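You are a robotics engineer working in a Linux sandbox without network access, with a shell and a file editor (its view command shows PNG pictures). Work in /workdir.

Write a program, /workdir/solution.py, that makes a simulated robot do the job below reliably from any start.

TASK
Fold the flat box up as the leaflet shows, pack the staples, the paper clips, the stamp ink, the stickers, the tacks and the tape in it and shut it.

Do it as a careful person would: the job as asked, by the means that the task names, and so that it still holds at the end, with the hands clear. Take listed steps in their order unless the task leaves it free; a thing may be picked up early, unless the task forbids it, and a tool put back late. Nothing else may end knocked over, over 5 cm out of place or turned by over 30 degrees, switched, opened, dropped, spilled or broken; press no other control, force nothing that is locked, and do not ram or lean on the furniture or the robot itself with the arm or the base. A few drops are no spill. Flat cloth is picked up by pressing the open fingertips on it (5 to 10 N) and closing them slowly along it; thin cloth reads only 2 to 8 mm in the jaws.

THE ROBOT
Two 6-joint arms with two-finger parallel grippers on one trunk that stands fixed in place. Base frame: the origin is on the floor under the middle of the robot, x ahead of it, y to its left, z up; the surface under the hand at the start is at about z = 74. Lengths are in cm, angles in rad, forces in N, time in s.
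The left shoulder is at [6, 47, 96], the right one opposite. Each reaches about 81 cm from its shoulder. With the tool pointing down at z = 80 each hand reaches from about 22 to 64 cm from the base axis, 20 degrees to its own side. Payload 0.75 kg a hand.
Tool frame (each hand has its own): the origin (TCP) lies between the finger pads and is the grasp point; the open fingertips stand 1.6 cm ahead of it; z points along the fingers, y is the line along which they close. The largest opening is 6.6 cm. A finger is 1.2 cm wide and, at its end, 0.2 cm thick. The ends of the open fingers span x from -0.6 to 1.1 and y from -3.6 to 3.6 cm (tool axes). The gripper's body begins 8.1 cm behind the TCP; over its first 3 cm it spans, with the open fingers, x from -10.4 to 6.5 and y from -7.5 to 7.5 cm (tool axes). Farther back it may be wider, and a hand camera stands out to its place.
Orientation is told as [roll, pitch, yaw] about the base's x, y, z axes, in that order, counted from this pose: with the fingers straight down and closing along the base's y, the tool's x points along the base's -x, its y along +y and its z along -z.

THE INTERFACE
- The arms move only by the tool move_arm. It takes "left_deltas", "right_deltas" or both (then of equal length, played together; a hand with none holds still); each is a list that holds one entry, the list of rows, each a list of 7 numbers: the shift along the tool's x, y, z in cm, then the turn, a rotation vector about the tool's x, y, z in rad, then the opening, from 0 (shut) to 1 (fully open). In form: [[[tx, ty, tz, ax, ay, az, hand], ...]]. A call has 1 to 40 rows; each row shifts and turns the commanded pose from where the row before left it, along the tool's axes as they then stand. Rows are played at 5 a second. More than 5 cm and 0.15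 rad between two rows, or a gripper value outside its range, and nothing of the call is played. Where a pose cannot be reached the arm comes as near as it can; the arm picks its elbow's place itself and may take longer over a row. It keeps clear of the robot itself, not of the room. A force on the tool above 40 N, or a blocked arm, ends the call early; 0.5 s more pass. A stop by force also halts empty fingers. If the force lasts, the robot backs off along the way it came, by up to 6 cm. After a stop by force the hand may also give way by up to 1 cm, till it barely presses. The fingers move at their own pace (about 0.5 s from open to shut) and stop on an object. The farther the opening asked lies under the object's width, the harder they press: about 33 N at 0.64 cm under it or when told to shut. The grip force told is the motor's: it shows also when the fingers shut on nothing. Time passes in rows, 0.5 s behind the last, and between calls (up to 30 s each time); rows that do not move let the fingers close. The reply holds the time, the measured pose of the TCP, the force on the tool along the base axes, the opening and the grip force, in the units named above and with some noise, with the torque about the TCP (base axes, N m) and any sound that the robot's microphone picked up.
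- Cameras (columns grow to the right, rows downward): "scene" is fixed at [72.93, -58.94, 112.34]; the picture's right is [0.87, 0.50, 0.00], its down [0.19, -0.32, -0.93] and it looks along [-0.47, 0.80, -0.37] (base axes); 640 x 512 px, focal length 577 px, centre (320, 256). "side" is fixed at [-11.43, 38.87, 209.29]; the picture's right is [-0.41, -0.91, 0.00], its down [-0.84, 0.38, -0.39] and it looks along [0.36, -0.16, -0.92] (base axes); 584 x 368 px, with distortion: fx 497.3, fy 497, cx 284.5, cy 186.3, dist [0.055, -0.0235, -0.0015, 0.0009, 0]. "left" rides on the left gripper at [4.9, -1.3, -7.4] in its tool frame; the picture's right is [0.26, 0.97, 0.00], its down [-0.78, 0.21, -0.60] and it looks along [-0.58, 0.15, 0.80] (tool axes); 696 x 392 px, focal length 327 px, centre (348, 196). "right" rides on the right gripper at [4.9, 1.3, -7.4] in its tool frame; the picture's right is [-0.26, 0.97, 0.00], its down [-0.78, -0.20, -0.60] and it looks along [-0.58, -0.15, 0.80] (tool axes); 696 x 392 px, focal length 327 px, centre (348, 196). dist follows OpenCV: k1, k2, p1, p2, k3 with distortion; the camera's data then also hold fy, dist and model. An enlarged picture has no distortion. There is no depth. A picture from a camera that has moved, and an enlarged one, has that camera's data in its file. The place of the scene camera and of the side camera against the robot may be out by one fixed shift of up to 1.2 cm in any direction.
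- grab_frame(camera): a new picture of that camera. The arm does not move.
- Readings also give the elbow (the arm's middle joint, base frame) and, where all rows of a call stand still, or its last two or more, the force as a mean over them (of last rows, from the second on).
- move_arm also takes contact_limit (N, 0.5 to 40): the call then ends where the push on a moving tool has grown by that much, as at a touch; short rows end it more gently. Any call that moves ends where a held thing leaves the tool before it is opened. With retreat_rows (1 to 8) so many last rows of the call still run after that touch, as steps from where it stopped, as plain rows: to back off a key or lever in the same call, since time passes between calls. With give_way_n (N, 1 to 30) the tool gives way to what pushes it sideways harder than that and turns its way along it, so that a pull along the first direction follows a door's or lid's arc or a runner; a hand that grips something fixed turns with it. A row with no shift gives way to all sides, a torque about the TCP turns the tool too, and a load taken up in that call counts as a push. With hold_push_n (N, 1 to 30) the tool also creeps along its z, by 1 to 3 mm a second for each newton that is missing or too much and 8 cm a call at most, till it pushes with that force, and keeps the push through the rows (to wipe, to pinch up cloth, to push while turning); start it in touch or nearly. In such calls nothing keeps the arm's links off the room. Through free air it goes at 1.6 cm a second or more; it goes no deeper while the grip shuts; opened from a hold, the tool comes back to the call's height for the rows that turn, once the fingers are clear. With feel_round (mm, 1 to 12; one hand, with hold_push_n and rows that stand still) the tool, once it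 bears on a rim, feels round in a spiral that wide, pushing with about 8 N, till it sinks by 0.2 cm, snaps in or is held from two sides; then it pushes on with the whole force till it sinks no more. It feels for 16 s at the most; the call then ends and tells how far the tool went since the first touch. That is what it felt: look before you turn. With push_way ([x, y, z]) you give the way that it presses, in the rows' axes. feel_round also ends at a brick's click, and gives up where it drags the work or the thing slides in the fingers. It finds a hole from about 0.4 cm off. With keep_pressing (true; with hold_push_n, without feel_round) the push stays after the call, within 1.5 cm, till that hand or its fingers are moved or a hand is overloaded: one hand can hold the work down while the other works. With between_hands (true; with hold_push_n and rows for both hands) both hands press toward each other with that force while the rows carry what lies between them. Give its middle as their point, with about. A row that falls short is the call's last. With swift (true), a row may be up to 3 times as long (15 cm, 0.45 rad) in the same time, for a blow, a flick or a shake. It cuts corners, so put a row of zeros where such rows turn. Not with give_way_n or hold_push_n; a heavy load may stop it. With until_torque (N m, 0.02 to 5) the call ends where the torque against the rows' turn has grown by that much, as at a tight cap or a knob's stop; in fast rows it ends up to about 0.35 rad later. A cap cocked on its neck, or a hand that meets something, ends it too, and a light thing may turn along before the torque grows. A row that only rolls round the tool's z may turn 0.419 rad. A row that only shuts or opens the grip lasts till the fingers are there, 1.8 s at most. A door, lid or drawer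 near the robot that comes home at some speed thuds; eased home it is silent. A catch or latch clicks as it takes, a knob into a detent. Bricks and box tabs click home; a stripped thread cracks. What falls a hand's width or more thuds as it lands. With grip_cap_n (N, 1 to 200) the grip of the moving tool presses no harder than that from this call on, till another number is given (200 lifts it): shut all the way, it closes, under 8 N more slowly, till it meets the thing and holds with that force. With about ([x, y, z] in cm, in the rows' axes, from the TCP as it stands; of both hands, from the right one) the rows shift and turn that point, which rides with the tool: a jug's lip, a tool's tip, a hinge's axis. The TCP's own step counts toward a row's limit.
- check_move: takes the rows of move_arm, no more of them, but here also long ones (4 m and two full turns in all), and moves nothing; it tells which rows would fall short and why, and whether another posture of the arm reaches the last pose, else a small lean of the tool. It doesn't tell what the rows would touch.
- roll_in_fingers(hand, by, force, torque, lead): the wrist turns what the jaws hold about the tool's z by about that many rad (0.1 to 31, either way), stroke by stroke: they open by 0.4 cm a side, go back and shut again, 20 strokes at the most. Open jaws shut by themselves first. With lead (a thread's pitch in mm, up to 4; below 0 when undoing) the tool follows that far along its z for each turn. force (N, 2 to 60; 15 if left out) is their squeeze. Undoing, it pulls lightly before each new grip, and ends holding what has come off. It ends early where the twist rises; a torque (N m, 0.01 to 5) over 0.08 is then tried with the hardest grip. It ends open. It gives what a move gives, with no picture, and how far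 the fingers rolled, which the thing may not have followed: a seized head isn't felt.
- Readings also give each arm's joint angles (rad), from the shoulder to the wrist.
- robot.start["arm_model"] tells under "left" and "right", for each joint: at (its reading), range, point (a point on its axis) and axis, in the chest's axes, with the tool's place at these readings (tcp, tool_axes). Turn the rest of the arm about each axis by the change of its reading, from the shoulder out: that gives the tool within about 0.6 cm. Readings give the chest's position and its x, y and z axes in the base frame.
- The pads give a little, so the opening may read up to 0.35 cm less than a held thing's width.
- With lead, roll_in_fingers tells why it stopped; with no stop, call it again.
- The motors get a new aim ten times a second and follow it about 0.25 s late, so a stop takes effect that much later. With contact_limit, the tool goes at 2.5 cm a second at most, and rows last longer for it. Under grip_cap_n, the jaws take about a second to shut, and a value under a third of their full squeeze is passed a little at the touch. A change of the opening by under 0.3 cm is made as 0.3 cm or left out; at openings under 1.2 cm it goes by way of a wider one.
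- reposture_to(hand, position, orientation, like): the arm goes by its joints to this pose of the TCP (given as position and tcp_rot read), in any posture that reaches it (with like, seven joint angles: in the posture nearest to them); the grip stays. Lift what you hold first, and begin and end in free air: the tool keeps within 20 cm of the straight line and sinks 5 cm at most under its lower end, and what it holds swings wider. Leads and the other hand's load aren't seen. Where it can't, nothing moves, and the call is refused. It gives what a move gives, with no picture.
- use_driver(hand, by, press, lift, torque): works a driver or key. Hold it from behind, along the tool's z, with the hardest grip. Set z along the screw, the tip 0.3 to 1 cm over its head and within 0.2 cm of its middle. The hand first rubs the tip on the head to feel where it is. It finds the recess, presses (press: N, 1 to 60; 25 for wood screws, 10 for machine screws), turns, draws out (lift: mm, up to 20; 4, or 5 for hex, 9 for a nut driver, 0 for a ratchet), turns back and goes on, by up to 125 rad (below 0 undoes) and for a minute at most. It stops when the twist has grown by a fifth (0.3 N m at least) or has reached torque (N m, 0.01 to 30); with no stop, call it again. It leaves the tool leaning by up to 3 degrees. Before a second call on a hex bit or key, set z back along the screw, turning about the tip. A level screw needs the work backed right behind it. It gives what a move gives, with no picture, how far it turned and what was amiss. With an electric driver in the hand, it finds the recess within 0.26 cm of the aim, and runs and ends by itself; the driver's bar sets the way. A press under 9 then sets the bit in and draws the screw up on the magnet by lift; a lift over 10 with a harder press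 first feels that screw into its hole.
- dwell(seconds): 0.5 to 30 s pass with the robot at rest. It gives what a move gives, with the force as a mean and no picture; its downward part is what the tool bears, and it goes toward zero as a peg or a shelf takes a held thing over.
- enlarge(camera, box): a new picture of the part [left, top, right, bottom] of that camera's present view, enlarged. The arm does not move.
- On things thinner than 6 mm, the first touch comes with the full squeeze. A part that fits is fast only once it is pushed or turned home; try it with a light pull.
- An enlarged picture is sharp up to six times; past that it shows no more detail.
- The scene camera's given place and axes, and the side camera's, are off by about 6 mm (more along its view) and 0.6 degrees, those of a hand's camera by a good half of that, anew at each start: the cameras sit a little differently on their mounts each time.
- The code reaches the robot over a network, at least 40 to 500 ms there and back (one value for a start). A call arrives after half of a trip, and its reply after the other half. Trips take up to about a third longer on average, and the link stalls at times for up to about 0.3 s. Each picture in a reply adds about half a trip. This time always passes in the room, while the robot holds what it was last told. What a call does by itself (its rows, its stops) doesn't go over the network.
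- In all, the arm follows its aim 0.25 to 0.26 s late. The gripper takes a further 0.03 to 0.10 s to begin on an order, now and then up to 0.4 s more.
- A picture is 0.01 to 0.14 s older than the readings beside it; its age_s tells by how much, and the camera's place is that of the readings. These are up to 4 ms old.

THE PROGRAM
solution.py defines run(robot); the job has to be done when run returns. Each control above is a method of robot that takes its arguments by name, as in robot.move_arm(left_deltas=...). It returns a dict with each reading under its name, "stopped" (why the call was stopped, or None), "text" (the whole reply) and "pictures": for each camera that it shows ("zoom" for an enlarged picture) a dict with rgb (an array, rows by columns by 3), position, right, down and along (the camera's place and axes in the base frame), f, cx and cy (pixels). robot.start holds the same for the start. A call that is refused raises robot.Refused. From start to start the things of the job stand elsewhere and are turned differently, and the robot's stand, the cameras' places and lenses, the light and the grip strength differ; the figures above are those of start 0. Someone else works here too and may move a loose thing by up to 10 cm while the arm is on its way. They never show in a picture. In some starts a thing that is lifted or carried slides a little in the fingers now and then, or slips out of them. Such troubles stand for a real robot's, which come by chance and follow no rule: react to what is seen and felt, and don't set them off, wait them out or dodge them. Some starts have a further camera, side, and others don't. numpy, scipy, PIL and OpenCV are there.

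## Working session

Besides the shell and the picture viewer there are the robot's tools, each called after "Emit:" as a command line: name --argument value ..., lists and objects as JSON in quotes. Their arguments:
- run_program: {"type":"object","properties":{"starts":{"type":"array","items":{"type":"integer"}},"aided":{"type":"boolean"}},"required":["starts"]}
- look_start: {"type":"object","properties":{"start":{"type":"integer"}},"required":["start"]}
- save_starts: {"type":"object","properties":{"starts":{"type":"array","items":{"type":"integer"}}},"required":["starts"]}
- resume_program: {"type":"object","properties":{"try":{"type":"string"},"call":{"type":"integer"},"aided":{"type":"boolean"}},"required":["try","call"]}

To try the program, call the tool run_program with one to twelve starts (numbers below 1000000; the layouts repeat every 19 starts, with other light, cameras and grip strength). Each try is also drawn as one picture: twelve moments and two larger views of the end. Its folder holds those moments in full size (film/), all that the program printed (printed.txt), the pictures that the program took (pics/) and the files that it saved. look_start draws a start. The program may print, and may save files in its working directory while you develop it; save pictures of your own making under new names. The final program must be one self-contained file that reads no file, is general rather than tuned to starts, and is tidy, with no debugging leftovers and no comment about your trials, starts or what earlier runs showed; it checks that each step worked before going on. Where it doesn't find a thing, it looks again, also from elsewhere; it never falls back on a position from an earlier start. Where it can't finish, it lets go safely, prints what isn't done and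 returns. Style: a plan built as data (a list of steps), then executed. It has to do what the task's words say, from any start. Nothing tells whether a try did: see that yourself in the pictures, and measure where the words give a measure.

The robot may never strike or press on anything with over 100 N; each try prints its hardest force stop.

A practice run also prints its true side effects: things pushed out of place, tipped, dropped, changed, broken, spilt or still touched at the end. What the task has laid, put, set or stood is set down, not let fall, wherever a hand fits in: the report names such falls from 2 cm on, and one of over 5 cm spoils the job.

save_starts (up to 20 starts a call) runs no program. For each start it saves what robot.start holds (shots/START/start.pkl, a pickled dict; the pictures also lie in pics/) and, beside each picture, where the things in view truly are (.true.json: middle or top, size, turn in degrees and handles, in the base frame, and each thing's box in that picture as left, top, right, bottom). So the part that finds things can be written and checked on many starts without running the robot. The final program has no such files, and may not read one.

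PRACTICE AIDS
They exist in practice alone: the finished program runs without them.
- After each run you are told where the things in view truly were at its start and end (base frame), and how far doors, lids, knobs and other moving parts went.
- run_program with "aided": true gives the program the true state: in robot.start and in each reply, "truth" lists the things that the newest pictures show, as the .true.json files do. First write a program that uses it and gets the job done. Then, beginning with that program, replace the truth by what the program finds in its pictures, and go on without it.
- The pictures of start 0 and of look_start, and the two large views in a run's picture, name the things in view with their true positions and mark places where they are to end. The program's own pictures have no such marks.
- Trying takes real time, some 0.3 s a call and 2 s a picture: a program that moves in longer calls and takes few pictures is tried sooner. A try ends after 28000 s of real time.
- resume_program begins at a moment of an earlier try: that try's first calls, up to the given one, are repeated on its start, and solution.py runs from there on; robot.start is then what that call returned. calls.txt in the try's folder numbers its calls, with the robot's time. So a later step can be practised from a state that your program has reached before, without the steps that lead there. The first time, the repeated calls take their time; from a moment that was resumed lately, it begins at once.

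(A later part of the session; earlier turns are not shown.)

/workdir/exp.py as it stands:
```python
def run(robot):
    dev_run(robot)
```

View /workdir/runs/132_start221/film.png

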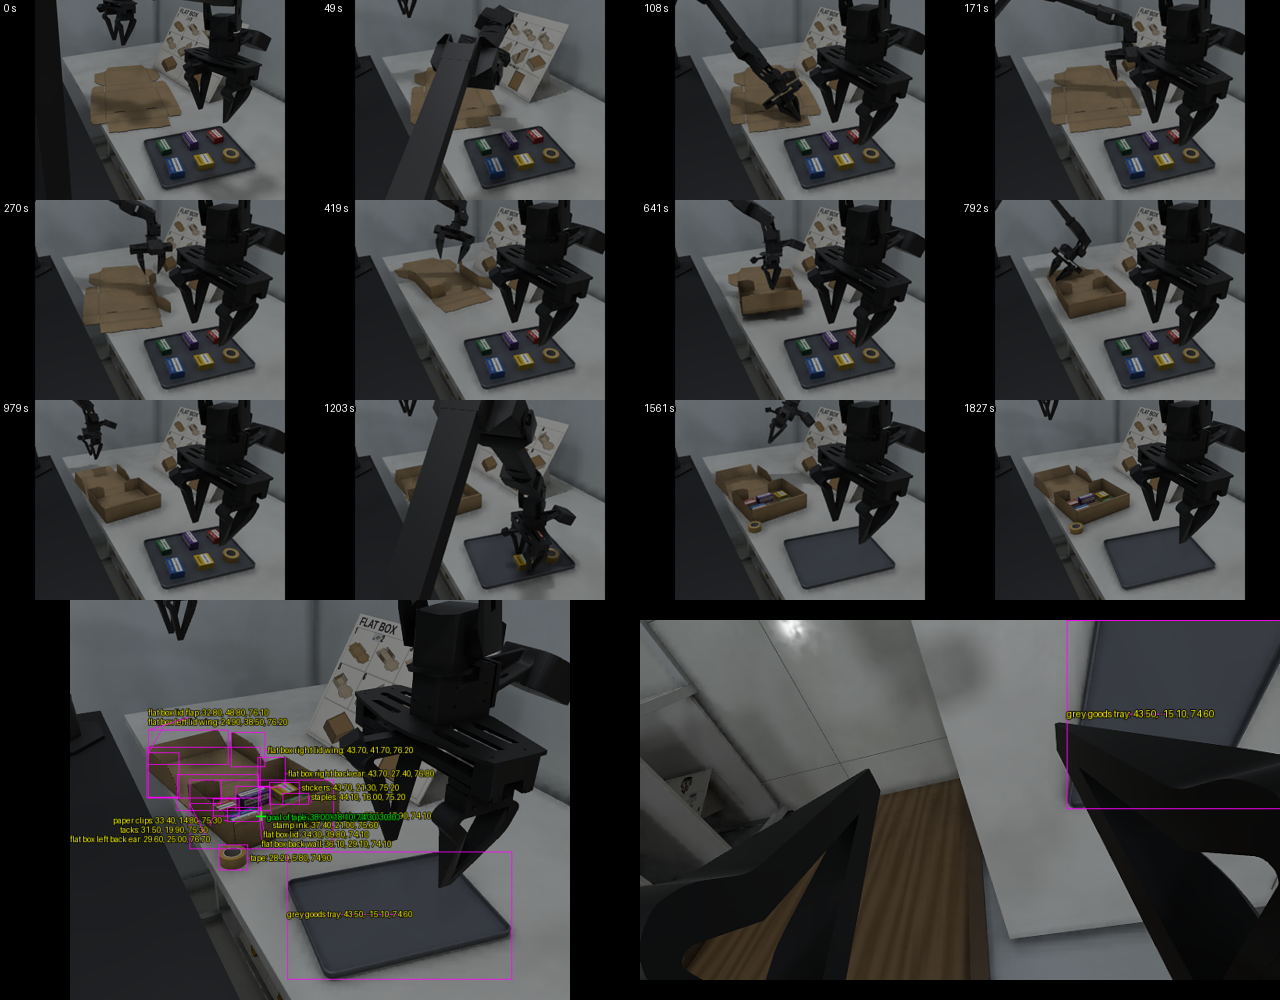

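```bash
cd /workdir && ls runs/132_start221 runs/132_start221/film && ls runs/132_start221/pics | tail -70 && cat tmp/at.py && cat tmp/sh.py && ls src && cat ed.py && cat strip.py
```

```text
runs/132_start221:
calls.txt
film
film.png
pics
printed.txt
solution.py

runs/132_start221/film:
00_0s.png
01_49s.png
02_108s.png
03_171s.png
04_270s.png
05_419s.png
06_641s.png
07_792s.png
08_979s.png
09_1203s.png
10_1561s.png
11_1827s.png
842_right.json
842_right.png
849_right.json
849_right.png
870_left.json
870_left.png
876_left.json
876_left.png
892_left.json
892_left.png
894_left.json
894_left.png
900_right.json
900_right.png
920_left.json
920_left.png
926_left.json
926_left.png
929_left.json
929_left.png
932_left.json
932_left.png
940_left.json
940_left.png
942_left.json
942_left.png
944_left.json
944_left.png
948_right.json
948_right.png
950_right.json
950_right.png
952_right.json
952_right.png
955_right.json
955_right.png
958_left.json
958_left.png
960_left.json
960_left.png
963_right.json
963_right.png
966_left.json
966_left.png
968_left.json
968_left.png
970_left.json
970_left.png
973_left.json
973_left.png
975_left.json
975_left.png
978_right.json
978_right.png
980_right.json
980_right.png
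982_right.json
982_right.png
984_right.json
984_right.png
987_left.json
987_left.png
989_left.json
989_left.png
992_right.json
992_right.png
996_left.json
996_left.png
998_left.json
998_left.png
import sys,glob,os,re
# usage: at.py run call n -> picture files of the first n grab_frame calls from this call on
d='/workdir/runs/'+sys.argv[1]; c=int(sys.argv[2]); n=int(sys.argv[3])
calls=[l.split() for l in open(d+'/calls.txt') if l[:1].isdigit()]
g=[int(l[0]) for l in calls if 'grab_frame' in l[-1] or 'enlarge' in l[-1]]
fs=sorted([f for f in glob.glob(d+'/pics/*.png') if int(os.path.basename(f).split('_')[0])>0],key=lambda f:int(os.path.basename(f).split('_')[0]))
assert len(fs)==len(g),(len(fs),len(g))
print(' '.join([f for f,k in zip(fs,g) if k>=c][:n]))
import sys,glob,os
from PIL import Image
# usage: sh.py out cols scale files...
out,cols,sc=sys.argv[1],int(sys.argv[2]),float(sys.argv[3]); fs=sys.argv[4:]
ims=[Image.open(f).convert('RGB') for f in fs]; w,h=int(max(i.width for i in ims)*sc),int(max(i.height for i in ims)*sc)
W=Image.new('RGB',(w*cols,h*((len(ims)+cols-1)//cols)))
for i,m in enumerate(ims): W.paste(m.resize((int(m.width*sc),int(m.height*sc))),(w*(i%cols),h*(i//cols)))
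W.save(out)
10_geometry.py
15_room.py
20_arm.py
30_view.py
40_blank.py
45_matching.py
50_looking.py
60_folding.py
70_goods.py
75_placing.py
80_steps.py
90_run.py
import sys,re
def sub(f,a,b,n=1):
    p='/workdir/'+(f if '.' in f else __import__('glob').glob(f'/workdir/src/{f}*')[0].replace('/workdir/','')); s=open(p).read()
    assert s.count(a)>=1,(f,a,'missing'); assert n==0 or s.count(a)==n,(f,a,s.count(a))
    open(p,'w').write(s.replace(a,b))
def between(f,a,b,new):
    p='/workdir/'+(f if '.' in f else __import__('glob').glob(f'/workdir/src/{f}*')[0].replace('/workdir/','')); s=open(p).read()
    assert s.count(a)==1,(f,a,s.count(a)); i=s.index(a); j=s.index(b,i+len(a)) if b else len(s)
    open(p,'w').write(s[:i]+new+s[j:])
"""Builds the clean program from src."""
import glob, re, ast
text = "".join(open(f).read() for f in sorted(glob.glob('/workdir/src/*.py')))
out = []
for line in text.split('\n'):
    s = line.strip()
    if s.endswith('#dev') or re.match(r'(if \w+: )?(log|say)\(', s):
        continue
    out.append(line)
text = '\n'.join(out).rstrip('\n') + '\n'
head = open('/workdir/head.txt').read()
open('/workdir/solution.py', 'w').write(head + text)
tree = ast.parse(text)
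for w in ('log(', 'say(', 'tell(', 'report(', 'VERBOSE', '#dev', 'rig.box', 'traceback', 'truth'):
    assert not re.search(r'(?<![\w.])' + re.escape(w), text), w
# undefined or unused names
import builtins, symtable
top = symtable.symtable(text, 'solution.py', 'exec')
defined = {s.get_name() for s in top.get_symbols() if s.is_assigned() or s.is_imported() or s.is_namespace()}
used = set()
def walk(t):
    for s in t.get_symbols():
        if s.is_referenced() and (s.is_global() or t is top):
            used.add(s.get_name())
        if t.get_type() == 'function' and s.is_local() and not s.is_referenced() and s.get_name() not in ('_', 'self') and not s.get_name().startswith('.'):
            if not any(s.get_name() in [x.get_name() for x in c.get_symbols()] or any(s.get_name() in [x.get_name() for x in d.get_symbols()] for d in c.get_children()) for c in t.get_children()):
                print('unused local', t.get_name(), s.get_name())
    for c in t.get_children():
        walk(c)
walk(top)
print('undefined', sorted(n for n in used - defined if not hasattr(builtins, n)))
print('unused', sorted(defined - used))
methods = {n.name for c in ast.walk(tree) if isinstance(c, ast.ClassDef) for n in c.body if isinstance(n, ast.FunctionDef)}
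attrs = {n.attr for n in ast.walk(tree) if isinstance(n, ast.Attribute)}
print('unused methods', sorted(m for m in methods - attrs if not m.startswith('__')))
print(len(out), 'lines; longest', max(map(len, out)))
```

```bash
cd /workdir && cat src/70_goods.py && grep -n "^class \|^def " src/80_steps.py src/75_placing.py src/90_run.py && cat src/90_run.py
```

```text
# ---------------------------------------------------------------- the goods

# Length, width and height; the span of hues; the place in the box.
GOODS = {
    "staples": ((5.0, 2.8, 1.8), (115, 170), (5.6, -2.9)),
    "paper clips": ((5.4, 3.6, 2.0), (205, 236), (-5.4, -2.5)),
    "stamp ink": ((5.6, 2.6, 2.6), (245, 285), (0.0, 3.3)),
    "stickers": ((4.0, 4.0, 1.8), (42, 60), (5.8, 2.6)),
    "tacks": ((4.2, 3.2, 2.0), (-20, 14), (-5.9, 3.0)),
    "tape": ((4.2, 4.2, 1.8), (33, 42), (0.2, -2.2)),
}
LIKE_CARD = ("stickers", "tape")
GLARE = 1.35


class Good:
    """One of the goods as it was seen: the middle of its foot, its yaw, and its size as it lies."""

    sure = False  # Whether the whole of it was in sight.

    def __init__(self, name, place, yaw, size):
        self.name, self.place, self.yaw, self.size = name, np.array(place, float), yaw, np.array(size)

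    def corners(self):
        turns = np.arange(0, 360, 22.5)
        plan = np.c_[cos(turns), sin(turns)] if self.name == "tape" else np.array([(1, 1), (-1, 1), (-1, -1), (1, -1)])
        return self.place + np.array([(*corner, z) for corner in plan / 2 for z in (0, 1)]) * self.size @ rot(Z, self.yaw).T

    def clearance(self, points):
        local = np.abs((points - self.place) @ rot(Z, self.yaw)) - self.size * [0.5, 0.5, 1]
        return local.max(-1)

    def turned_from(self, other):
        alike = 90 if self.size[0] == self.size[1] else 180
        return 0.0 if self.name == "tape" else (self.yaw - other.yaw + alike / 2) % alike - alike / 2

    def differs(self, other):
        return abs(self.turned_from(other)) > 12 or np.linalg.norm(self.place - other.place) > 1.0 or self.size[2] != other.size[2]

    def move_with(self, taking, putting):
        turn = putting[1] @ taking[1].T
        self.place = putting[0] + turn @ (self.place - taking[0])
        self.yaw += np.degrees(turn_of(turn)[2])

    def inside(self, box):
        """Whether it lies in the box, clear of where the lid's wings and flap will come."""
        return bool(np.all(np.abs((self.corners() - box.origin) @ box.axes) < [9.4, 7.6, 5.0]))


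def floor_at(room, box, point):
    local = (point - box.origin) @ box.axes
    return TABLE + (TRAY_FLOOR if room.off_tray(point) < 0 else CARD if abs(local[0]) < 10 and -9 < local[1] < 31 else 0)


def paint_of(box, view, name, spare):
    """The pixels that have the colour of one of the goods, washed out by glare or not; and the hues of the strong ones."""
    low, high = GOODS[name][1]
    hue, strength, value = cv2.split(cv2.cvtColor(view.colour, cv2.COLOR_RGB2HSV))
    hue, strong = (hue + 40) % 360 - 40, (strength > 0.32) & (value > 0.17)
    if name in LIKE_CARD:
        card = cv2.dilate(view.cover(box.panels()), np.ones((7, 7), np.uint8)) > 0
        if np.any(card & strong):
            strong &= ~card | (strength > np.median(strength[card & strong]) + 0.09) & (value > 0.5)
        painted = strong & (hue > low - spare) & (hue < high + spare) | (value > 1.0) & (strength > 0.08) & (hue > low - 15) & (hue < high + 5)
    else:
        painted = (hue > low) & (hue < high) & (strong | (strength > 0.15) & (strength * value > 0.115))
    return cv2.morphologyEx(np.uint8(painted), cv2.MORPH_OPEN, np.ones((2, 2), np.uint8)), np.where(strong, hue, np.nan)


def patches(box, view, name):
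    """The outlines of the patches that may be one of the goods, each with the painted pixels; a neighbour of a like colour is parted off."""
    (low, high), found = GOODS[name][1], {}
    for spare, bridge in ((5, 0.7), (5, 0.1), (0, 0.7))[:3 if name in LIKE_CARD else 1]:
        painted, hue = paint_of(box, view, name, spare)
        reach = int(bridge * view.focal / (view.point[2] - TABLE)) * 2 + 1
        count, labels = cv2.connectedComponents(cv2.dilate(painted, cv2.getStructuringElement(cv2.MORPH_ELLIPSE, (reach, reach))))
        for label in range(1, count):
            rows, columns = np.nonzero((labels == label) & (painted > 0))
            hues = hue[rows, columns][~np.isnan(hue[rows, columns])]
            if len(hues) < 0.3 * len(rows) or low < np.median(hues) < high:
                outline = cv2.convexHull(np.int32(np.c_[columns, rows]))
                found.setdefault(tuple(np.array(cv2.boundingRect(outline)) // 3), (outline, painted))
    return found.values()


def spot_good(room, box, view, name):
    """One of the goods as a hand's picture shows it; None where it does not show."""
    size, found = GOODS[name][0], []
    for outline, painted in patches(box, view, name):
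        ground = view.on_plane(outline[:, 0], TABLE + 1.4)
        middle = (ground.min(0) + ground.max(0)) / 2
        if room.support(middle) > -10 and room.clearance(middle, False) > 0 and 4 < cv2.contourArea(np.float32(ground[:, :2])) < 60:
            good, fit = fit_good(view, name, size, outline, [*middle[:2], floor_at(room, box, middle)])
            centre = good.place + np.array([[(x, y, size[2]) for x, y in product((-0.6, 0, 0.6), repeat=2)]])
            hollow = np.mean((view.read_at(painted, centre) > 0) | (view.read_at(view.light, centre) > GLARE)) < 0.2
            if fit > 0.5 and (name not in LIKE_CARD or (name == "tape") == hollow):
                around = np.r_[good.corners() + 0.1 * (good.corners() - good.place), ground]
                whole = np.all(np.abs(view.project(around) - view.centre) < view.size / 2 - 2) and view.arm.unhidden(view.joints + view.arm.offset, around).all()
                good.sure = bool(whole and fit > (0.84 if good.size[2] == size[2] else 0.9))
                good.fit=fit #dev
                found.append((fit, good))
    return max(found, key=lambda item: item[0])[1] if found else None


def fit_good(view, name, size, outline, place):
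    """Lays a thing's shape over an outline in a picture: upright if that fits, else on the face that fits best."""
    outline = np.float32(outline)

    def overlap(pose, lying):
        shape = cv2.convexHull(np.float32(view.project(Good(name, [*pose[:2], place[2]], pose[2], lying).corners())))
        common = cv2.intersectConvexConvex(shape, outline)[0]
        return common / (cv2.contourArea(shape) + cv2.contourArea(outline) - common)

    faces = [size] if name == "tape" else [size, (size[0], size[2], size[1]), (size[1], size[2], size[0])]
    fits = [(*climb(lambda pose: overlap(pose, lying), [*place[:2], yaw], [0.5, 0.5, 15], 0.1), lying)
            for lying in faces for yaw in (0, 45, 90, 135)]
    pose, fit, lying = max(fits, key=lambda item: item[1] + 0.06 * (item[2] is size))
    return Good(name, [*pose[:2], place[2]], pose[2], lying), fit


def grasp(place, yaw, lean, opening):
    """The pose that holds a thing standing at a place, leaning along it."""
    axes = rot(Z, yaw) @ rot(Y, lean) @ DOWN
    return (*by_tip(place + Z * (0.5 + 0.7 * abs(sin(lean))) + 0.4 * abs(sin(lean)) * axes[:, 2] * [1, 1, 0], axes), opening)


def takings(rig, arm, good, others, leans, turns=(0, 180)):
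    """The ways in which an arm can take a thing, the best first: (worth, pose, turn, lean, width)."""
    found = []
    for turn, lean in product(range(0, 360, 45) if good.name == "tape" else turns, leans):
        width = good.size[1 if turn % 180 == 0 else 0]
        for spare in (2.4, 1.4):
            pose = grasp(good.place, good.yaw + turn, lean, min(width + spare, SPAN))
            hand = hull(pose)
            free = min([other.clearance(hand).min() for other in others] + [rig.room.clearance(hand, False).min(), 1])
            reach = leeway(arm.side, *pose[:2])
            if free > -0.3 and reach > 0 and arm.posture_for([backed(pose, 6), pose]) is not None:
                found.append((min(reach, 3) + 4 * free + spare - abs(lean) / 12 - width + good.size[1] - arm.effort([pose]) / 2, pose, turn, lean, width))
    return sorted(found, key=lambda item: -item[0])


def free_slot(box, good, others):
    """The place in the box nearest to a thing's own at which it and the fingers are clear of what is in there, and of what is to come."""
    wanted, half = np.array(GOODS[good.name][2]), good.size[:2] / 2
    around = np.array(list(product((-1, -0.5, 0, 0.5, 1), repeat=2)))
    outline = np.r_[np.c_[around * (half + 0.1), np.ones(25)], [(0, k * (half[1] + 0.9), 1) for k in (1, -1)]]
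    slots = wanted + np.array(list(product(np.arange(-12, 12.1, 0.25), np.arange(-7, 7.1, 0.25))))
    slots = slots[np.all(np.abs(slots - [0, 0.2]) + half < [8.7, 5.4], 1)]
    points, cost = box.at(outline + np.c_[slots, 0 * slots[:, 0]][:, None]), np.linalg.norm(slots - wanted, axis=1)
    packed = {other.name: other for other in others if other.sure and other.inside(box)}
    for name in GOODS.keys() - {good.name}:
        other = packed.get(name) or Good(name, box.at(*GOODS[name][2], CARD), box.yaw, GOODS[name][0])
        cost += np.clip(-other.clearance(points).min(1), 0, None) * (30 if name in packed else 3)
    return box.at(*slots[cost.argmin()], CARD)


def packing(rig, box, good, others):
    """The poses in which the left hand takes a thing and sets it in the box, and its width; None if it is out of reach."""
    slot = free_slot(box, good, others)
    square = good.size[0] == good.size[1]
    found = []
    for worth, pose, _, lean, width in takings(rig, rig.left, good, others, (0, 10, -10, 20, -20), range(0, 360, 90 if square else 180))[:24]:
        for turn in (0, 180):
            putting = grasp(slot, box.yaw + turn, lean, width)
            found.append((worth - rig.left.effort(from_above([putting], box.above)), pose, putting, width))
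    worth, *best = max(found, key=lambda item: item[0], default=[-np.inf])
    return best if worth > -np.inf else None


def handing(rig, box, good, others):
    """The poses in which the right hand brings a thing within the left one's reach, and its width."""
    room = rig.room
    spots = np.array([(x, y, TABLE) for x in np.arange(20, 50, 1.5) for y in np.arange(-16, 26, 1.5)])
    off = room.off_tray(spots)
    spots[off < 0, 2] += TRAY_FLOOR
    off = off if len(others) == len(GOODS) - 1 else np.maximum(off, 0)
    edges = box.edges()[0]
    free = np.minimum.reduce([np.abs(off) - 3.6, room.support(spots) - 1, np.linalg.norm(spots[:, None, :2] - edges[:, :2], axis=2).min(1) - 7,
                              np.abs((spots - box.origin) @ box.axes)[:, :2].max(1) - 15, *[other.clearance(spots) - 4 for other in others]])
    spots, free = spots[free > 0], free[free > 0]

    def margin(side, yaw, lean):
        pose = grasp(np.zeros(3), yaw, lean, SPAN)
        return np.minimum(leeway(side, spots + pose[0], pose[1]), room.clearance(spots[:, None] + hull(pose), False).min(1))

    found = []
    for worth, pose, turn, lean, width in takings(rig, rig.right, good, others, (0, 15, -15, 30, -30, 45, -45), (0, 90, 180, 270)):
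        for yaw in range(0, 360, 45):
            left = np.max([margin("left", yaw - turn + k, tilt) - abs(tilt) / 15 for k in (0, 180) for tilt in (0, 20, -20)], 0)
            least = np.minimum(left, margin("right", yaw, lean))
            score = worth + 2 * np.minimum(least, 3) + np.minimum(free, 1.5) - 20 * (least < 0.3)
            if len(spots):
                found.append((score.max(), pose, grasp(spots[score.argmax()], yaw, lean, width), width))
    for _, pose, putting, width in sorted(found, key=lambda item: -item[0]):
        if rig.right.posture_for(from_above([putting], TABLE + 8)) is not None:
            return pose, putting, width
    raise Trouble("neither hand can bring the thing to the box")


def take(arm, pose, width):
    arm.move(backed(pose, 3.5))
    arm.settle()
    arm.move(pose, step=1.0)
    arm.grip(0, grip_cap_n=20)
    if abs(arm.reading("opening") + 0.1 - width) > 0.45:
        arm.grip(pose[2])
        raise Trouble("the thing is not between the fingers as it was seen")
    arm.carrying = True
    arm.rise(pose[0][2] + 3)


def put(arm, pose, width, floor):
    arm.begin([pose], None, floor)
    arm.move((pose[0] + 4 * Z, pose[1]))
    arm.move((pose[0] + Z, pose[1]), step=0.6, contact_limit=22)
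    if arm.reading("opening") < width - 0.8:
        raise Trouble("the thing has slipped out of the fingers")
    arm.settle()
    arm.move(pose[:2], step=0.4)
    arm.carrying = False
    arm.grip(width + 0.9)
    arm.move(backed(pose[:2], 4))


src/80_steps.py:3:class Job:
src/80_steps.py:37:class Step:
src/80_steps.py:49:class FindBlank(Step):
src/80_steps.py:84:class FindSurroundings(Step):
src/80_steps.py:111:class FeelHeight(Step):
src/80_steps.py:132:class FeelTable(Step):
src/80_steps.py:149:class Raise(Step):
src/80_steps.py:192:class TurnEar(Step):
src/80_steps.py:227:class RaiseFrontWall(Step):
src/80_steps.py:273:class CreaseWallTop(Step):
src/80_steps.py:314:class RollInnerWall(RaiseFrontWall):
src/80_steps.py:361:class ClickTabs(Step):
src/80_steps.py:381:class Pack(Step):
src/80_steps.py:467:class StandLid(Step):
src/80_steps.py:530:class ShutLid(Step):
src/75_placing.py:3:def carried(box, places, points):
src/75_placing.py:10:def footing(room, box, places):
src/75_placing.py:16:def elbow_room(room, box, needs, places):
src/75_placing.py:28:def roomiest(arm, box, paths):
src/75_placing.py:36:def true_margin(rig, box, step):
src/75_placing.py:42:def rate_places(room, box, steps, places):
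src/75_placing.py:60:def best_places(room, box, steps, rough):
src/75_placing.py:68:def slide_holds(box):
src/75_placing.py:78:class Slides:
src/75_placing.py:125:def slide(arm, box, path, goods):
src/75_placing.py:152:def better_place(rig, box, steps, enough):
src/90_run.py:3:def make_plan():
src/90_run.py:31:def carry_out(job, steps):
src/90_run.py:64:def run(robot):
# ---------------------------------------------------------------- the plan

def make_plan():
    return [
        FindBlank(),
        FindSurroundings(),
        FeelHeight(),
        FeelTable(),
        Raise("right side"),
        Raise("left side"),
        TurnEar("left", "front"),
        TurnEar("left", "back"),
        TurnEar("right", "back"),
        TurnEar("right", "front"),
        Raise("inner wall"),
        RaiseFrontWall(),
        CreaseWallTop(),
        RollInnerWall(),
        ClickTabs(),
        Raise("left lid wing"),
        Raise("right lid wing"),
        Raise("lid flap"),
        *[Pack(good) for good in GOODS],
        Raise("left lid wing"),
        Raise("right lid wing"),
        StandLid(),
        ShutLid(),
    ]


def carry_out(job, steps):
    """Tries the first of the steps until it is seen to be done; tells what stands in its way, or None."""
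    step, slides, margin, trouble = steps[0], 0, 0.8, "it did not come about"
    while True:
        try:
            step.look(job)
            report(job,step) #dev
            if step.done(job):
                return None
            if step.tried >= step.tries:
                return trouble
            move = slides < 3 and step.needs(job.box) and better_place(job.rig, job.box, steps, margin)
            if job.box:
                job.box.views = ()
            if move:
                slides += 1
                job.right.park(job.above)
                slide(job.left, job.box, move, job.goods.values())
                continue
            step.touched = True
            step.attempt(job)
        except Exception as error:  # Whatever has gone wrong, the hands let go and the step is looked at anew.
            trouble, margin = str(error), margin + 1
            print(f"Trying to {step.name}: {trouble}.")
            log('\n  !! TROUBLE',trouble if isinstance(error,Trouble) else traceback.format_exc()) #dev
            job.let_go()
            if job.box:
                job.box.views = ()
            if step.tried >= step.tries:
                return trouble
        step.tried, slides = step.tried + 1, 0


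def run(robot):
    job, plan = Job(robot), make_plan()
    for index, step in enumerate(plan):
        trouble = carry_out(job, plan[index:])
        if trouble:
            print(f"Could not {step.name}: {trouble}. Not done: {'; '.join(later.name for later in plan[index:])}.")
            break
        print(f"Done at {job.rig.last['t']:.0f} s: {step.name}.")
    else:
        print("The box is folded, packed and shut.")
    job.let_go()
```

```bash
cd /workdir && awk '$1+0>=905 && $1+0<=1005' runs/132_start221/calls.txt | cut -c1-170; head -5 runs/132_start221/calls.txt; ls runs/132_start221/pics/*.png | sed 's/.*\///' | sort -n | tail -62 | tr '\n' ' '
```

```text
905 1435.1 s move_arm
906 1435.2 s grab_frame
907 1437.5 s move_arm
908 1442.2 s move_arm
909 1442.3 s grab_frame
910 1446.8 s move_arm
911 1446.9 s grab_frame
912 1454.7 s move_arm
913 1457.0 s move_arm
914 1457.2 s grab_frame
915 1459.0 s move_arm
916 1459.1 s grab_frame
917 1462.1 s move_arm
918 1462.2 s grab_frame
919 1465.8 s move_arm
920 1466.0 s grab_frame
921 1468.8 s move_arm
922 1472.3 s move_arm
923 1472.5 s grab_frame
924 1475.4 s move_arm
925 1475.5 s grab_frame
926 1478.5 s move_arm
927 1480.2 s move_arm
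928 1480.3 s grab_frame
929 1482.2 s move_arm
930 1486.9 s move_arm
931 1487.1 s grab_frame
932 1489.9 s move_arm
933 1490.1 s grab_frame
934 1492.5 s move_arm
935 1492.6 s grab_frame
936 1497.1 s move_arm
937 1500.4 s move_arm
938 1500.5 s grab_frame
939 1502.5 s move_arm
940 1502.7 s grab_frame
941 1506.6 s move_arm
942 1510.1 s move_arm
943 1510.3 s grab_frame
944 1517.1 s move_arm
945 1517.3 s grab_frame
946 1521.2 s move_arm
947 1523.6 s move_arm
948 1523.7 s grab_frame
949 1526.2 s move_arm
950 1530.5 s move_arm
951 1530.7 s grab_frame
952 1535.1 s move_arm
953 1539.9 s move_arm
954 1540.0 s grab_frame
955 1544.8 s move_arm
956 1549.4 s move_arm
957 1549.5 s grab_frame
958 1554.2 s move_arm
959 1557.7 s move_arm
960 1557.8 s grab_frame
961 1560.8 s move_arm
962 1560.9 s grab_frame
963 1563.3 s move_arm
964 1565.6 s move_arm
965 1565.8 s grab_frame
966 1568.1 s move_arm
967 1570.8 s move_arm
968 1571.0 s grab_frame
969 1575.9 s move_arm
970 1576.0 s grab_frame
971 1580.1 s move_arm
972 1583.8 s move_arm
973 1583.9 s grab_frame
974 1587.3 s move_arm
975 1587.5 s grab_frame
976 1591.4 s move_arm
977 1594.2 s move_arm
978 1594.3 s grab_frame
979 1599.0 s move_arm
980 1599.3 s grab_frame
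981 1602.9 s move_arm
982 1605.8 s move_arm
983 1605.9 s grab_frame
984 1611.6 s move_arm
985 1611.7 s grab_frame
986 1615.7 s move_arm
987 1619.0 s move_arm
988 1619.2 s grab_frame
989 1622.8 s move_arm
990 1627.3 s move_arm
991 1627.5 s grab_frame
992 1632.3 s move_arm
993 1635.6 s move_arm
994 1636.4 s move_arm
995 1637.2 s move_arm
996 1638.1 s move_arm
997 1638.9 s move_arm
998 1639.0 s grab_frame
999 1640.2 s move_arm
1000 1642.8 s move_arm
1001 1643.0 s grab_frame
1002 1645.2 s move_arm
1003 1645.3 s grab_frame
1004 1648.6 s move_arm
1005 1651.5 s move_arm
1 2.1 s move_arm
2 2.9 s reposture_to
3 3.0 s grab_frame
4 5.2 s move_arm
5 6.0 s reposture_to
1010_right.png 1013_left.png 1016_right.png 1019_left.png 1022_right.png 1025_left.png 1028_left.png 1031_right.png 1034_left.png 1036_left.png 1039_left.png 1041_left.png 1044_left.png 1046_left.png 1049_right.png 1051_right.png 1054_left.png 1057_right.png 1064_left.png 1067_left.png 1070_left.png 1073_right.png 1075_right.png 1077_right.png 1079_right.png 1082_left.png 1084_left.png 1087_right.png 1090_left.png 1092_left.png 1094_left.png 1097_left.png 1099_left.png 1102_right.png 1104_right.png 1106_right.png 1108_right.png 1111_left.png 1113_left.png 1116_right.png 1119_left.png 1122_left.png 1124_left.png 1129_left.png 1131_left.png 1134_right.png 1136_right.png 1138_right.png 1143_left.png 1151_left.png 1153_left.png 1155_left.png 1159_right.png 1161_right.png 1163_right.png 1165_right.png 1168_left.png 1170_left.png 1173_right.png 1176_left.png 1178_left.png 1181_left.png 
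```

```bash
cd /workdir && sed -n 1,48p src/80_steps.py && sed -n 305,466p src/80_steps.py
```

```text
# ---------------------------------------------------------------- the steps

class Job:
    """The robot and all that is known of the things."""

    def __init__(self, robot):
        self.rig = Rig(robot)
        self.left, self.right, self.room = self.rig.left, self.rig.right, self.rig.room
        self.box, self.views, self.matches, self.goods = None, [], [], {}

    @property
    def above(self):
        return self.box.above if self.box else TABLE + 14

    def other(self, arm):
        return self.right if arm is self.left else self.left

    def let_go(self):
        """Opens the fingers and draws both hands out of the work; a thing that is still held is set down first."""
        for arm in (self.right, self.left):
            arm.push = Arm.push
            try:
                point, axes = forward(arm.side, arm.goal)
                if arm.carrying and arm.reading("opening") > 1.5:
                    with suppress(Trouble):
                        arm.move((np.r_[point[:2], TABLE + 2], axes), contact_limit=8)
                    point = arm.pose()[0]
                arm.carrying = False
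                if point[2] < self.above + 6:
                    arm.grip(max(arm.opening, min(arm.reading("opening") + 2, SPAN)), grip_cap_n=200)
                    arm.move(backed(forward(arm.side, arm.goal), 6))
                arm.park(self.above)
            except (Trouble, self.rig.robot.Refused):
                arm.resync()


class Step:
    """Something to get done: what the hands need room for, how it is looked at, when it is done, and one try at it."""

    tries, tried, touched = 5, 0, False

    def needs(self, box):
        return []

    def look(self, job):
        pass


        arm.hold(2)
        say('held',arm,box) #dev
        arm.move(*back)
        arm.grip(3.0)
        arm.move(backed(back[-1][:2], 7))
        say('off',arm,box) #dev
        box.bend.update({"front wall": 42, "wall top": 44, "inner wall": 20})


class RollInnerWall(RaiseFrontWall):
    """The left hand holds the box down while the right one rolls the inner wall over the ears; then the left one presses it shut."""

    name, tries = "roll the inner wall over the ears", 7

    def needs(self, box):
        return [("left", [[on_floor(box, 0, 3.5, -X)]]), ("right", [roll_path(box)[::5]]), ("left", [wipe_path(box)[1::4]])]

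    def done(self, job):
        return job.rig.clicks > 0 and job.box.bend["front wall"] > 75

    def attempt(self, job):
        box, left, right = job.box, job.left, job.right
        roll = roll_path(box)
        job.rig.box=box #dev
        box.loosen(dict(zip(self.PANELS, (92, 95, 110))))
        self.hold_box(job)
        right.begin(roll, roll[0][2], box.above)
        right.move(roll[0])
        right.settle()
        right.insist(roll[1:], step=1.5)
        before = right.pose()[0]
        left.rise(TABLE + 10)
        say('over',right,box) #dev
        box.origin += (right.pose()[0] - before) * [1, 1, 0]
        wipe = wipe_path(box)
        left.begin(wipe, wipe[0][2], TABLE + 10)
        left.move(wipe[0])
        left.settle()
        left.move(*wipe[1:3], step=0.7)
        say('beside',left,box) #dev
        left.insist(wipe[3:4], step=0.4)
        right.move(backed(roll[-1], 8))
        left.insist([*wipe[4:], wipe[-1]], step=0.4)
        left.grip(0)
        box.origin += box.axes[:, 1] * ((left.pose()[0] - box.at(0, -8.35, 0)) @ box.axes[:, 1])
        say('pinched',left,box) #dev
        right.park(box.above)
        work_shut(left, box)
        for u, lean in SEATS:
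            if job.rig.clicks < 2 and 0.5 < left.reading("opening") < 1.6:
                left.grip(1.5)
                seat_tabs(left, box, u, lean)
        left.grip(4)
        box.bend.update(zip(self.PANELS, (90, 85, 95) if job.rig.clicks else (50, 45, 55)))


class ClickTabs(Step):
    name, tries = "click the inner wall's tabs home", len(SEATS)

    def needs(self, box):
        return [("left", [[astride_front(box, u, -8.35, 0.8, 3, lean) for u, lean in SEATS[:3]]])]

    def look(self, job):
        if self.tried and not self.done(job):
            inspect(job.left, job.box, ["front wall"], ["front wall"])

    def done(self, job):
        return job.rig.clicks >= 2

    def attempt(self, job):
        box, arm, (u, lean) = job.box, job.left, SEATS[self.tried]
        arm.begin([astride_front(box, u, -8.35, 0.8, 0)], 3.5, box.above)
        seat_tabs(arm, box, u, lean)
        arm.grip(3.5)


class Pack(Step):
    """Sets one of the goods in the box; what the left hand cannot reach, the right one first brings nearer."""

    tries = 10
    hidden = None  # The thing as it stood when the hand, about to take it, could not make it out; if it is still there, it is taken.

    def __init__(self, good):
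        self.name, self.good = f"pack the {good}", good
        self.last_places, self.eyes = [], []  # Where it was last known to be, and from where it has been looked for in vain.

    def needs(self, box):
        slot = box.at(*GOODS[self.good][2], CARD)
        return [("left", [from_above([grasp(slot, box.yaw + turn, 0, 5)], box.above) for turn in (0, 180)])]

    def spot(self, job, view):
        """Notes the goods that a picture shows; tells whether it is now sure where this step's own is."""
        seen = {name: spot_good(job.room, job.box, view, name) for name in GOODS}
        for name, good in seen.items():
            known = job.goods.get(name)
            if good and (good.sure or not known or name == self.good and np.linalg.norm(good.place - known.place) > 2.5):
                job.goods[name] = good
        log('[',seen[self.good] and f'{seen[self.good].fit:.2f}'+'S'*seen[self.good].sure,']',end=' ')
        if not seen[self.good]:
            job.goods.pop(self.good, None)
        return self.good in job.goods and job.goods[self.good].sure

    def look_at(self, job, place):
        """A picture of a place, as steeply from above as can be, and not from where an earlier one was taken."""
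        arm = job.left if np.linalg.norm((place - SHOULDER["left"])[:2]) < 56 else job.right
        job.other(arm).park(job.above)

        def cost(q):
            way = unit(arm.camera(q - arm.offset)[0] - place)
            return 0.15 * np.abs(q - arm.goal).max() - 4 * way[2] + sum(way @ unit(eye - place) > cos(14) for eye in self.eyes)

        view = look_from(arm, min(stations(arm, [place], (22, 28, 34), job.above), key=cost, default=arm.goal), job.above)
        self.eyes.append(view.point)
        return view

    def look(self, job):
        if not self.touched:
            inspect(job.left, job.box, ["base"])
            if self.good in job.goods and job.goods[self.good].sure and not self.done(job):
                return
        if self.good in job.goods:
            self.last_places = [job.goods[self.good].place] * 2
        tray, box = job.room.tray[0], job.box.origin
        around = [*self.last_places, tray, tray - 8 * X, tray + 8 * X, (box + tray) / 2, np.r_[28, 2, TABLE], box, tray - 14 * Y,
                  box + 16 * X, box - 14 * X, box + 20 * Y]
        for _ in range(16):
            if self.good not in job.goods and not around:
                break
            if self.spot(job, self.look_at(job, job.goods[self.good].place if self.good in job.goods else around.pop(0))):
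                self.eyes = []
                return
        raise Trouble(f"the {self.good} cannot be found")

    def done(self, job):
        return job.goods[self.good].inside(job.box)

    def attempt(self, job):
        for _ in range(3):
            good, others = job.goods[self.good], [good for good in job.goods.values() if good.name != self.good]
            direct = packing(job.rig, job.box, good, others)
            arm = job.left if direct else job.right
            taking, putting, width = direct or handing(job.rig, job.box, good, others)
            above = (*backed((taking[0] + 2 * taking[1][:, 0], taking[1]), 5.5), SPAN)
            job.other(arm).park(job.above)
            arm.begin([above, taking], SPAN, job.above)
            arm.move(above)
            arm.settle()
            if not self.spot(job, arm.picture()):
                if not self.hidden or good.differs(self.hidden):
                    self.hidden = good
                    return
                job.goods[self.good] = good
            seen = job.goods[self.good]
            if not seen.differs(good):
                turn = rot(Z, seen.turned_from(good))
                taking = seen.place + turn @ (taking[0] - good.place), turn @ taking[1], taking[2]
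                take(arm, taking, width)
                seen.move_with(taking, putting)
                put(arm, putting, width, job.above if direct else TABLE + 8)
                return
```

```bash
cd /workdir && awk '$1+0>=835 && $1+0<=905' runs/132_start221/calls.txt | tr '\n' ';' | sed 's/move_arm/m/g; s/grab_frame/G/g'; echo; F=$(python3 tmp/at.py 132_start221 838 12); echo $F; python3 tmp/sh.py tmp/a.png 3 0.6 $F
```

```text
835 1335.7 s m;836 1336.5 s m;837 1336.7 s G;838 1337.9 s m;839 1338.7 s m;840 1339.6 s m;841 1341.0 s m;842 1342.8 s m;843 1343.9 s m;844 1344.9 s m;845 1348.6 s m;846 1349.4 s m;847 1351.2 s m;848 1352.1 s m;849 1352.9 s m;850 1353.7 s m;851 1355.0 s m;852 1356.1 s m;853 1357.2 s m;854 1358.2 s m;855 1361.5 s m;856 1365.0 s m;857 1365.1 s G;858 1367.7 s m;859 1368.5 s m;860 1369.3 s m;861 1370.2 s m;862 1371.0 s m;863 1371.2 s G;864 1372.3 s m;865 1374.5 s m;866 1374.7 s G;867 1377.7 s m;868 1378.5 s m;869 1378.7 s G;870 1380.0 s m;871 1381.2 s m;872 1382.0 s m;873 1383.3 s m;874 1386.3 s m;875 1387.2 s reposture_to;876 1390.2 s m;877 1390.4 s G;878 1392.5 s m;879 1392.7 s G;880 1394.9 s m;881 1395.1 s G;882 1397.6 s m;883 1400.5 s m;884 1401.3 s reposture_to;885 1401.5 s G;886 1402.9 s m;887 1403.0 s G;888 1404.8 s m;889 1404.9 s G;890 1407.1 s m;891 1407.3 s G;892 1411.1 s m;893 1414.4 s m;894 1414.5 s G;895 1416.9 s m;896 1417.0 s G;897 1419.5 s m;898 1422.2 s m;899 1422.4 s G;900 1425.3 s m;901 1428.2 s m;902 1428.4 s G;903 1432.3 s m;904 1432.5 s G;905 1435.1 s m;
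/workdir/runs/132_start221/pics/920_left.png /workdir/runs/132_start221/pics/926_left.png /workdir/runs/132_start221/pics/929_left.png /workdir/runs/132_start221/pics/932_left.png /workdir/runs/132_start221/pics/940_left.png /workdir/runs/132_start221/pics/942_left.png /workdir/runs/132_start221/pics/944_left.png /workdir/runs/132_start221/pics/948_right.png /workdir/runs/132_start221/pics/950_right.png /workdir/runs/132_start221/pics/952_right.png /workdir/runs/132_start221/pics/955_right.png /workdir/runs/132_start221/pics/958_left.png
```

View /workdir/tmp/a.png

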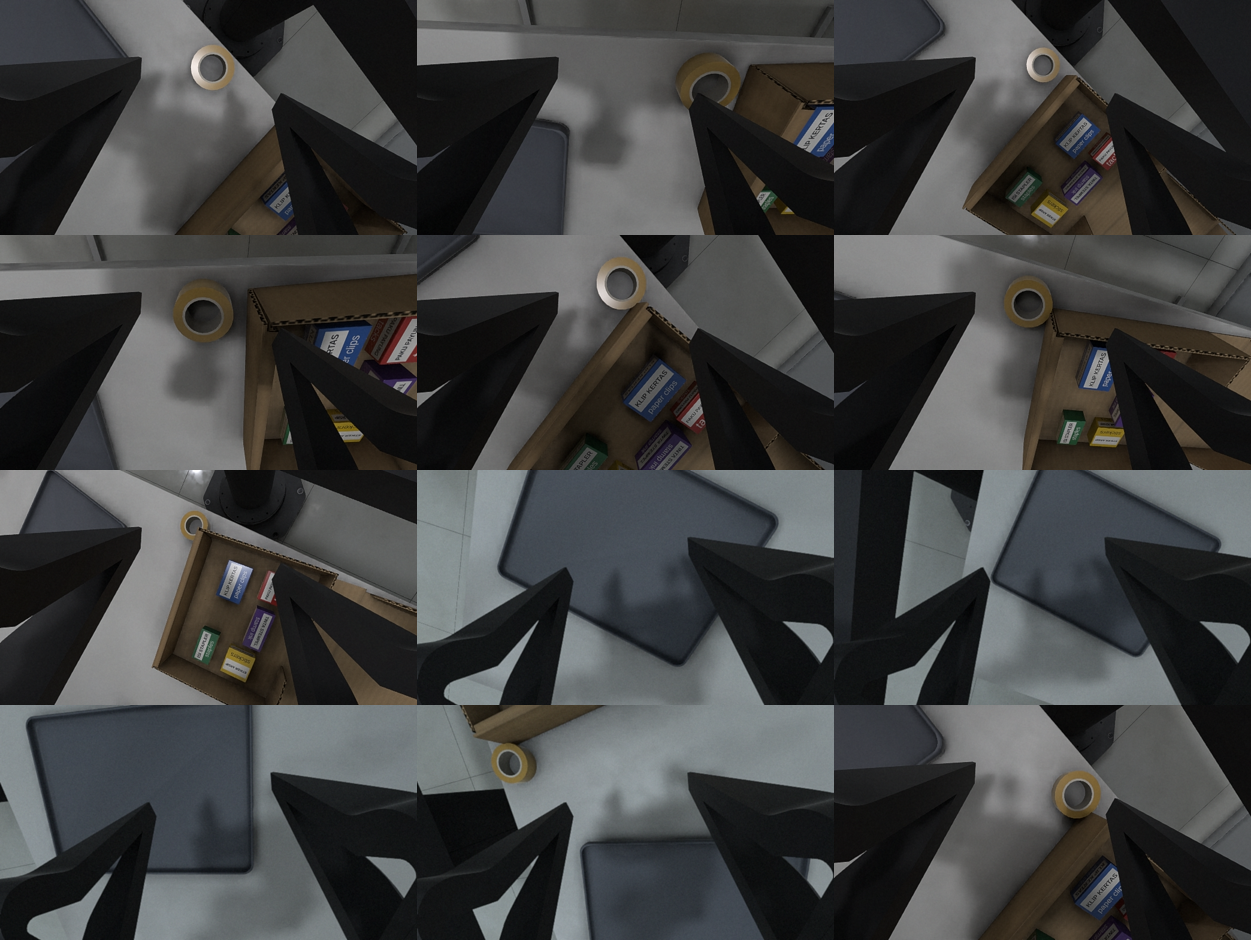

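```bash
cd /workdir && F=""; for s in 211 212 213 214 215 216 217 218 220; do F="$F $(ls runs/132_start$s/pics/*.png | awk -F/ '{print $NF" "$0}' | sort -n | tail -1 | cut -d' ' -f2)"; done; python3 tmp/sh.py tmp/a.png 3 0.6 $F; F=""; for s in 211 212 213 214 215 216 217 218 220; do F="$F $(ls runs/132_start$s/film/11_*.png)"; done; python3 tmp/sh.py tmp/b.png 3 0.66 $F; cat build.sh; ls *.py; cat dev*.py | head -120
```

```text
#!/bin/bash
cd /workdir; cat src/*.py dev.py exp.py > solution.py; python3 -c "import solution"
dev.py
dev_old.py
e_.py
ed.py
exp.py
exp_fold.py
exp_stick.py
kit.py
model.py
solution.py
solution_131.py
strip.py
tools.py
vis0.py
# ---- dev helpers
import types, pickle, time, copy, glob as _glob, traceback
np.set_printoptions(precision=2,suppress=True,linewidth=220)
def log(*a,**k):
    with open('log.txt','a') as f: print(*a,file=f,**k)
VERBOSE=False; TRUTH={}; LAST={}; KEEP={}
SHORT={'front wall':'FW','wall top':'WT','inner wall':'IW','back wall':'BW','lid':'LID','lid flap':'FLAP','left side':'LS','right side':'RS','left front ear':'LFE','right front ear':'RFE','left back ear':'LBE','right back ear':'RBE','left lid wing':'LW','right lid wing':'RW'}
def truth(r):
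    T={t['name']:t for t in r.get('truth') or []}; TRUTH.update(T); return T
def true_state(r):
    T=truth(r); t=TRUTH.get('flat box')
    if not t: return None
    yaw=t['yaw']; ps=[(t2['pivot'],PANELS[n[9:]][1]) for n,t2 in T.items() if n[9:] in ('front wall','back wall','left side','right side')]
    if ps and abs(t['tilt'])<2 and 'flat box' in T:
        yaw+=np.clip(np.mean([(np.degrees(np.arctan2(*(np.array(P[:2])-t['centre'][:2])[::-1])-np.arctan2(p[1],p[0]))-yaw+180)%360-180 for P,p in ps]),-0.5,0.5)
    return np.array([*t['centre'][:2],74.]),yaw
def to_mine(p):
    K=KEEP['T']; return K[0]+K[1]@(np.r_[p[:2],74]-K[2])
def say(tag,arm,box=None):
    r=arm.rig.last; T=truth(r); p,R=arm.pose(); tip=p+R@[TIP_X,0,TIP_Z]
    if box is not None: tip=box.axes.T@(tip-box.origin)
    b=T.get('flat box')
    db=b and box.axes.T@(to_mine(b['centre'])-box.origin)
    log(f"\n   {tag} {tip[1]:.1f},{tip[2]:.1f} F={arm.reading('contact_force')[1]:.0f},{arm.reading('contact_force')[2]:.0f} o={arm.reading('opening'):.1f}",
        f"db={db[0]:.1f},{db[1]:.1f},{b['tilt']:.0f}" if b and (np.abs(db[:2]).max()>0.35 or b['tilt']>2) else '',' '.join(f"{SHORT[n[9:]]}={t['now']:.0f}" for n,t in T.items() if 'now' in t and abs(t['now']-LAST.get(n,0))>2.9),end=' ')
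    for n,t in T.items():
        if 'now' in t and abs(t['now']-LAST.get(n,0))>2.9: LAST[n]=t['now']
def tell(tag,arm,flap):
    E=[flap.finger(arm,w) for w in (1,-1)]; T=truth(arm.rig.last); t=T.get('flat box '+flap.name); b=T.get('flat box'); h=''
    if b: h=f" h={(to_mine(b['centre'])+flap.box.axes@flap.hinge0-flap.box.at(flap.hinge))@flap.box.axes@flap.out:.1f}"
    return f"| {tag} o={arm.reading('opening'):.1f} F={arm.reading('contact_force')[2]:.0f} a={t and round(t['now'])}{h}"+(' STOP' if arm.adrift else '')
def report(job,step):
    D=job.rig.robot; box=job.box; s=f"\n#{D.n} {' '.join(step.name.replace('the ','').replace('turn in ','').replace('raise ','').split()[:3])}/{step.tried}"
    ts=true_state(job.rig.last)
    if box:
        s+=f" {box.origin[0]:.1f},{box.origin[1]:.1f},{box.yaw:.0f}"
        if ts:
            if 'T' not in KEEP or isinstance(step,FeelHeight) and step.tried: KEEP['T']=(box.origin.copy(),rot(Z,box.yaw-ts[1]),ts[0],box.yaw-ts[1]); s+=f' gauge {box.origin-ts[0]} {box.yaw-ts[1]:.1f}'
            e=box.origin-to_mine(ts[0]); s+=f" err={e[0]:.1f},{e[1]:.1f},{box.yaw-ts[1]-KEEP['T'][3]:.1f}" if np.abs(e[:2]).max()>0.25 or abs(box.yaw-ts[1]-KEEP['T'][3])>1.2 else ''
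        own=[getattr(step,k,None) for k in ('flap','ear')]+(['front wall','wall top','inner wall'] if isinstance(step,(RaiseFrontWall,CreaseWallTop)) else ['back wall','lid'] if isinstance(step,(StandLid,ShutLid)) else [])
        now=truth(job.rig.last)
        for n,a in box.bend.items():
            t=now.get('flat box '+n)
            if n in own or (t and abs(t['now']-a)>9 and n not in ('wall top','inner wall')): s+=f" {SHORT[n]}={a:.0f}"+(f"({t['now']:.0f})" if t else '')
        if isinstance(step,Pack) and step.good in job.goods:
            g=job.goods[step.good]; t=now.get(step.good); s+=f" good={np.round(g.place,1)} {g.yaw%180:.0f} {g.size if tuple(g.size)!=GOODS[g.name][0] else ''}"
            if t: s+=f" e={np.round(g.place-to_mine(t['centre']),1)[:2]} {(g.yaw-t['yaw']+90)%180-90:.0f}"
        if isinstance(step,FindSurroundings) and job.room.tray:
            f,A=job.room.leaflet; s+=f" leaflet {np.round(f[:2],1)} yaw {np.degrees(np.arctan2(-A[0,1],A[1,1])):.1f} lean {np.degrees(np.arcsin(-A[2,0])):.0f}"
            for n in ('flat box leaflet','grey goods tray'):
                if n in TRUTH: s+=f" true {np.round(to_mine(TRUTH[n]['centre'])[:2]-(9.65*rot(Z,TRUTH[n]['yaw']+90)[:2,0] if 'leaf' in n else 0),1)} {TRUTH[n]['yaw']}"
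    log(s,end=' ')
    if open('log.txt').read().count('TROUBLE')>7 or job.rig.last['t']>3300: log('ABORT'); raise SystemExit
class Dev:
    """Counts calls."""
    def __init__(s,robot,n=0): s.__dict__.update(r=robot,n=n,states={})
    def __getattr__(s,k):
        f=getattr(s.r,k)
        if k in ('start','Refused'): return f
        def g(**a):
            s.n+=1
            r=f(**a); truth(r)
            for l in r.get('text','').split('\n'):
                if any(w in l.lower() for w in ('heard','out of reach','stopped')): log(f'<<#{s.n} {l.replace("approached as far as the arm can","").split("; the comm")[0].split("(the readings")[0][:130]}>>',end=' ')
            return r
        return g
def snapshot(job,plan,index):
    rig=job.rig; D,last,lens=rig.robot,rig.last,[a.lens for a in (job.left,job.right)]
    if job.views or job.matches: return
    rig.robot=rig.last=None
    for a in (job.left,job.right):
        for k in ('colour','light','warmth','card'): a.lens.__dict__.pop(k,None)
    views=job.box.views if job.box else ()
    if job.box: job.box.views=()
    D.states[D.n]=_dump((job,plan,index,KEEP,TRUTH)); rig.robot,rig.last=D,last
    if job.box: job.box.views=views
    pickle.dump(D.states,open('states.pkl','wb'))
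import io
class _P(pickle.Pickler):
    def persistent_id(s,o): return o.__name__ if isinstance(o,type) and globals().get(o.__name__) is o and o.__module__==Job.__module__ else None
class _U(pickle.Unpickler):
    def persistent_load(s,n): return globals().get(n,Step)
def _dump(o): f=io.BytesIO(); _P(f).dump(o); return f.getvalue()
def load_job(tr,n=None):
    S=pickle.load(open(_glob.glob(f'/workdir/runs/{tr}/states.pkl')[0],'rb')); n=min(S) if n is None else max(k for k in S if k<=n)
    return _U(io.BytesIO(S[n])).load()
def zoom(rig,P,half,cam='scene'):
    v=KEEP.get(cam) or View(rig.robot.grab_frame(camera=cam)['pictures'][cam]); u=v.project(np.array(P,float)); W,H=v.size
    w=half*v.focal/((np.array(P)-v.point)@v.axes[:,2]); h=w*H/W; u=np.clip(u,[w,h],[W-w,H-h])
    rig.robot.enlarge(camera=cam,box=[int(max(0,u[0]-w)),int(max(0,u[1]-h)),int(min(W,u[0]+w)),int(min(H,u[1]+h))])
def dev_run(robot,resume=None,until=None,at=None):
    if resume:
        job,old,first,K,T=load_job(*resume); KEEP.update(K); TRUTH.update(T); job.rig.robot,job.rig.last=Dev(robot,resume[1]),robot.start
        if isinstance(job.room.table,np.ndarray): job.room.table=types.SimpleNamespace(equations=job.room.table)
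        plan=make_plan(); job.__dict__.setdefault('matches',[])
        if not isinstance(job.box.creased,dict): job.box.creased={n:92 if n in ("front wall","back wall") else 125 for n in job.box.creased}
        for o in old:
            if type(o) is Step: o.name='raise the front wall'
        first=[i for i,p in enumerate(plan) if p.name==old[first].name][[i for i,p in enumerate(old) if p.name==old[first].name].index(first)]
        if at: first=[p.name for p in plan].index(at)
    else: job,plan,first=Job(Dev(robot)),make_plan(),0; truth(robot.start)
    try:
        for index,step in list(enumerate(plan))[first:]:
            snapshot(job,plan,index); log(f' @{job.rig.robot.n}',end=' ')
            if until and until(step): return job
            trouble=carry_out(job,plan[index:])
            if trouble: log('\nFAILED',step.name,trouble); break
        else: log('\nALL DONE')
        job.let_go()
    except SystemExit: pass
    except Exception: log(traceback.format_exc())
    log('t',job.rig.last['t']); return job
# ---- dev helpers
import pickle, time
np.set_printoptions(precision=2,suppress=True,linewidth=220)
def log(*a,**k):
    with open('log.txt','a') as f: print(*a,file=f,**k)
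TRUTH={}; LAST={}
SHORT={'front wall':'FW','wall top':'WT','inner wall':'IW','back wall':'BW','lid':'LID','lid flap':'FLAP','left side':'LS','right side':'RS','left front ear':'LFE','right front ear':'RFE','left back ear':'LBE','right back ear':'RBE','left lid wing':'LW','right lid wing':'RW'}
def truth(r):
```

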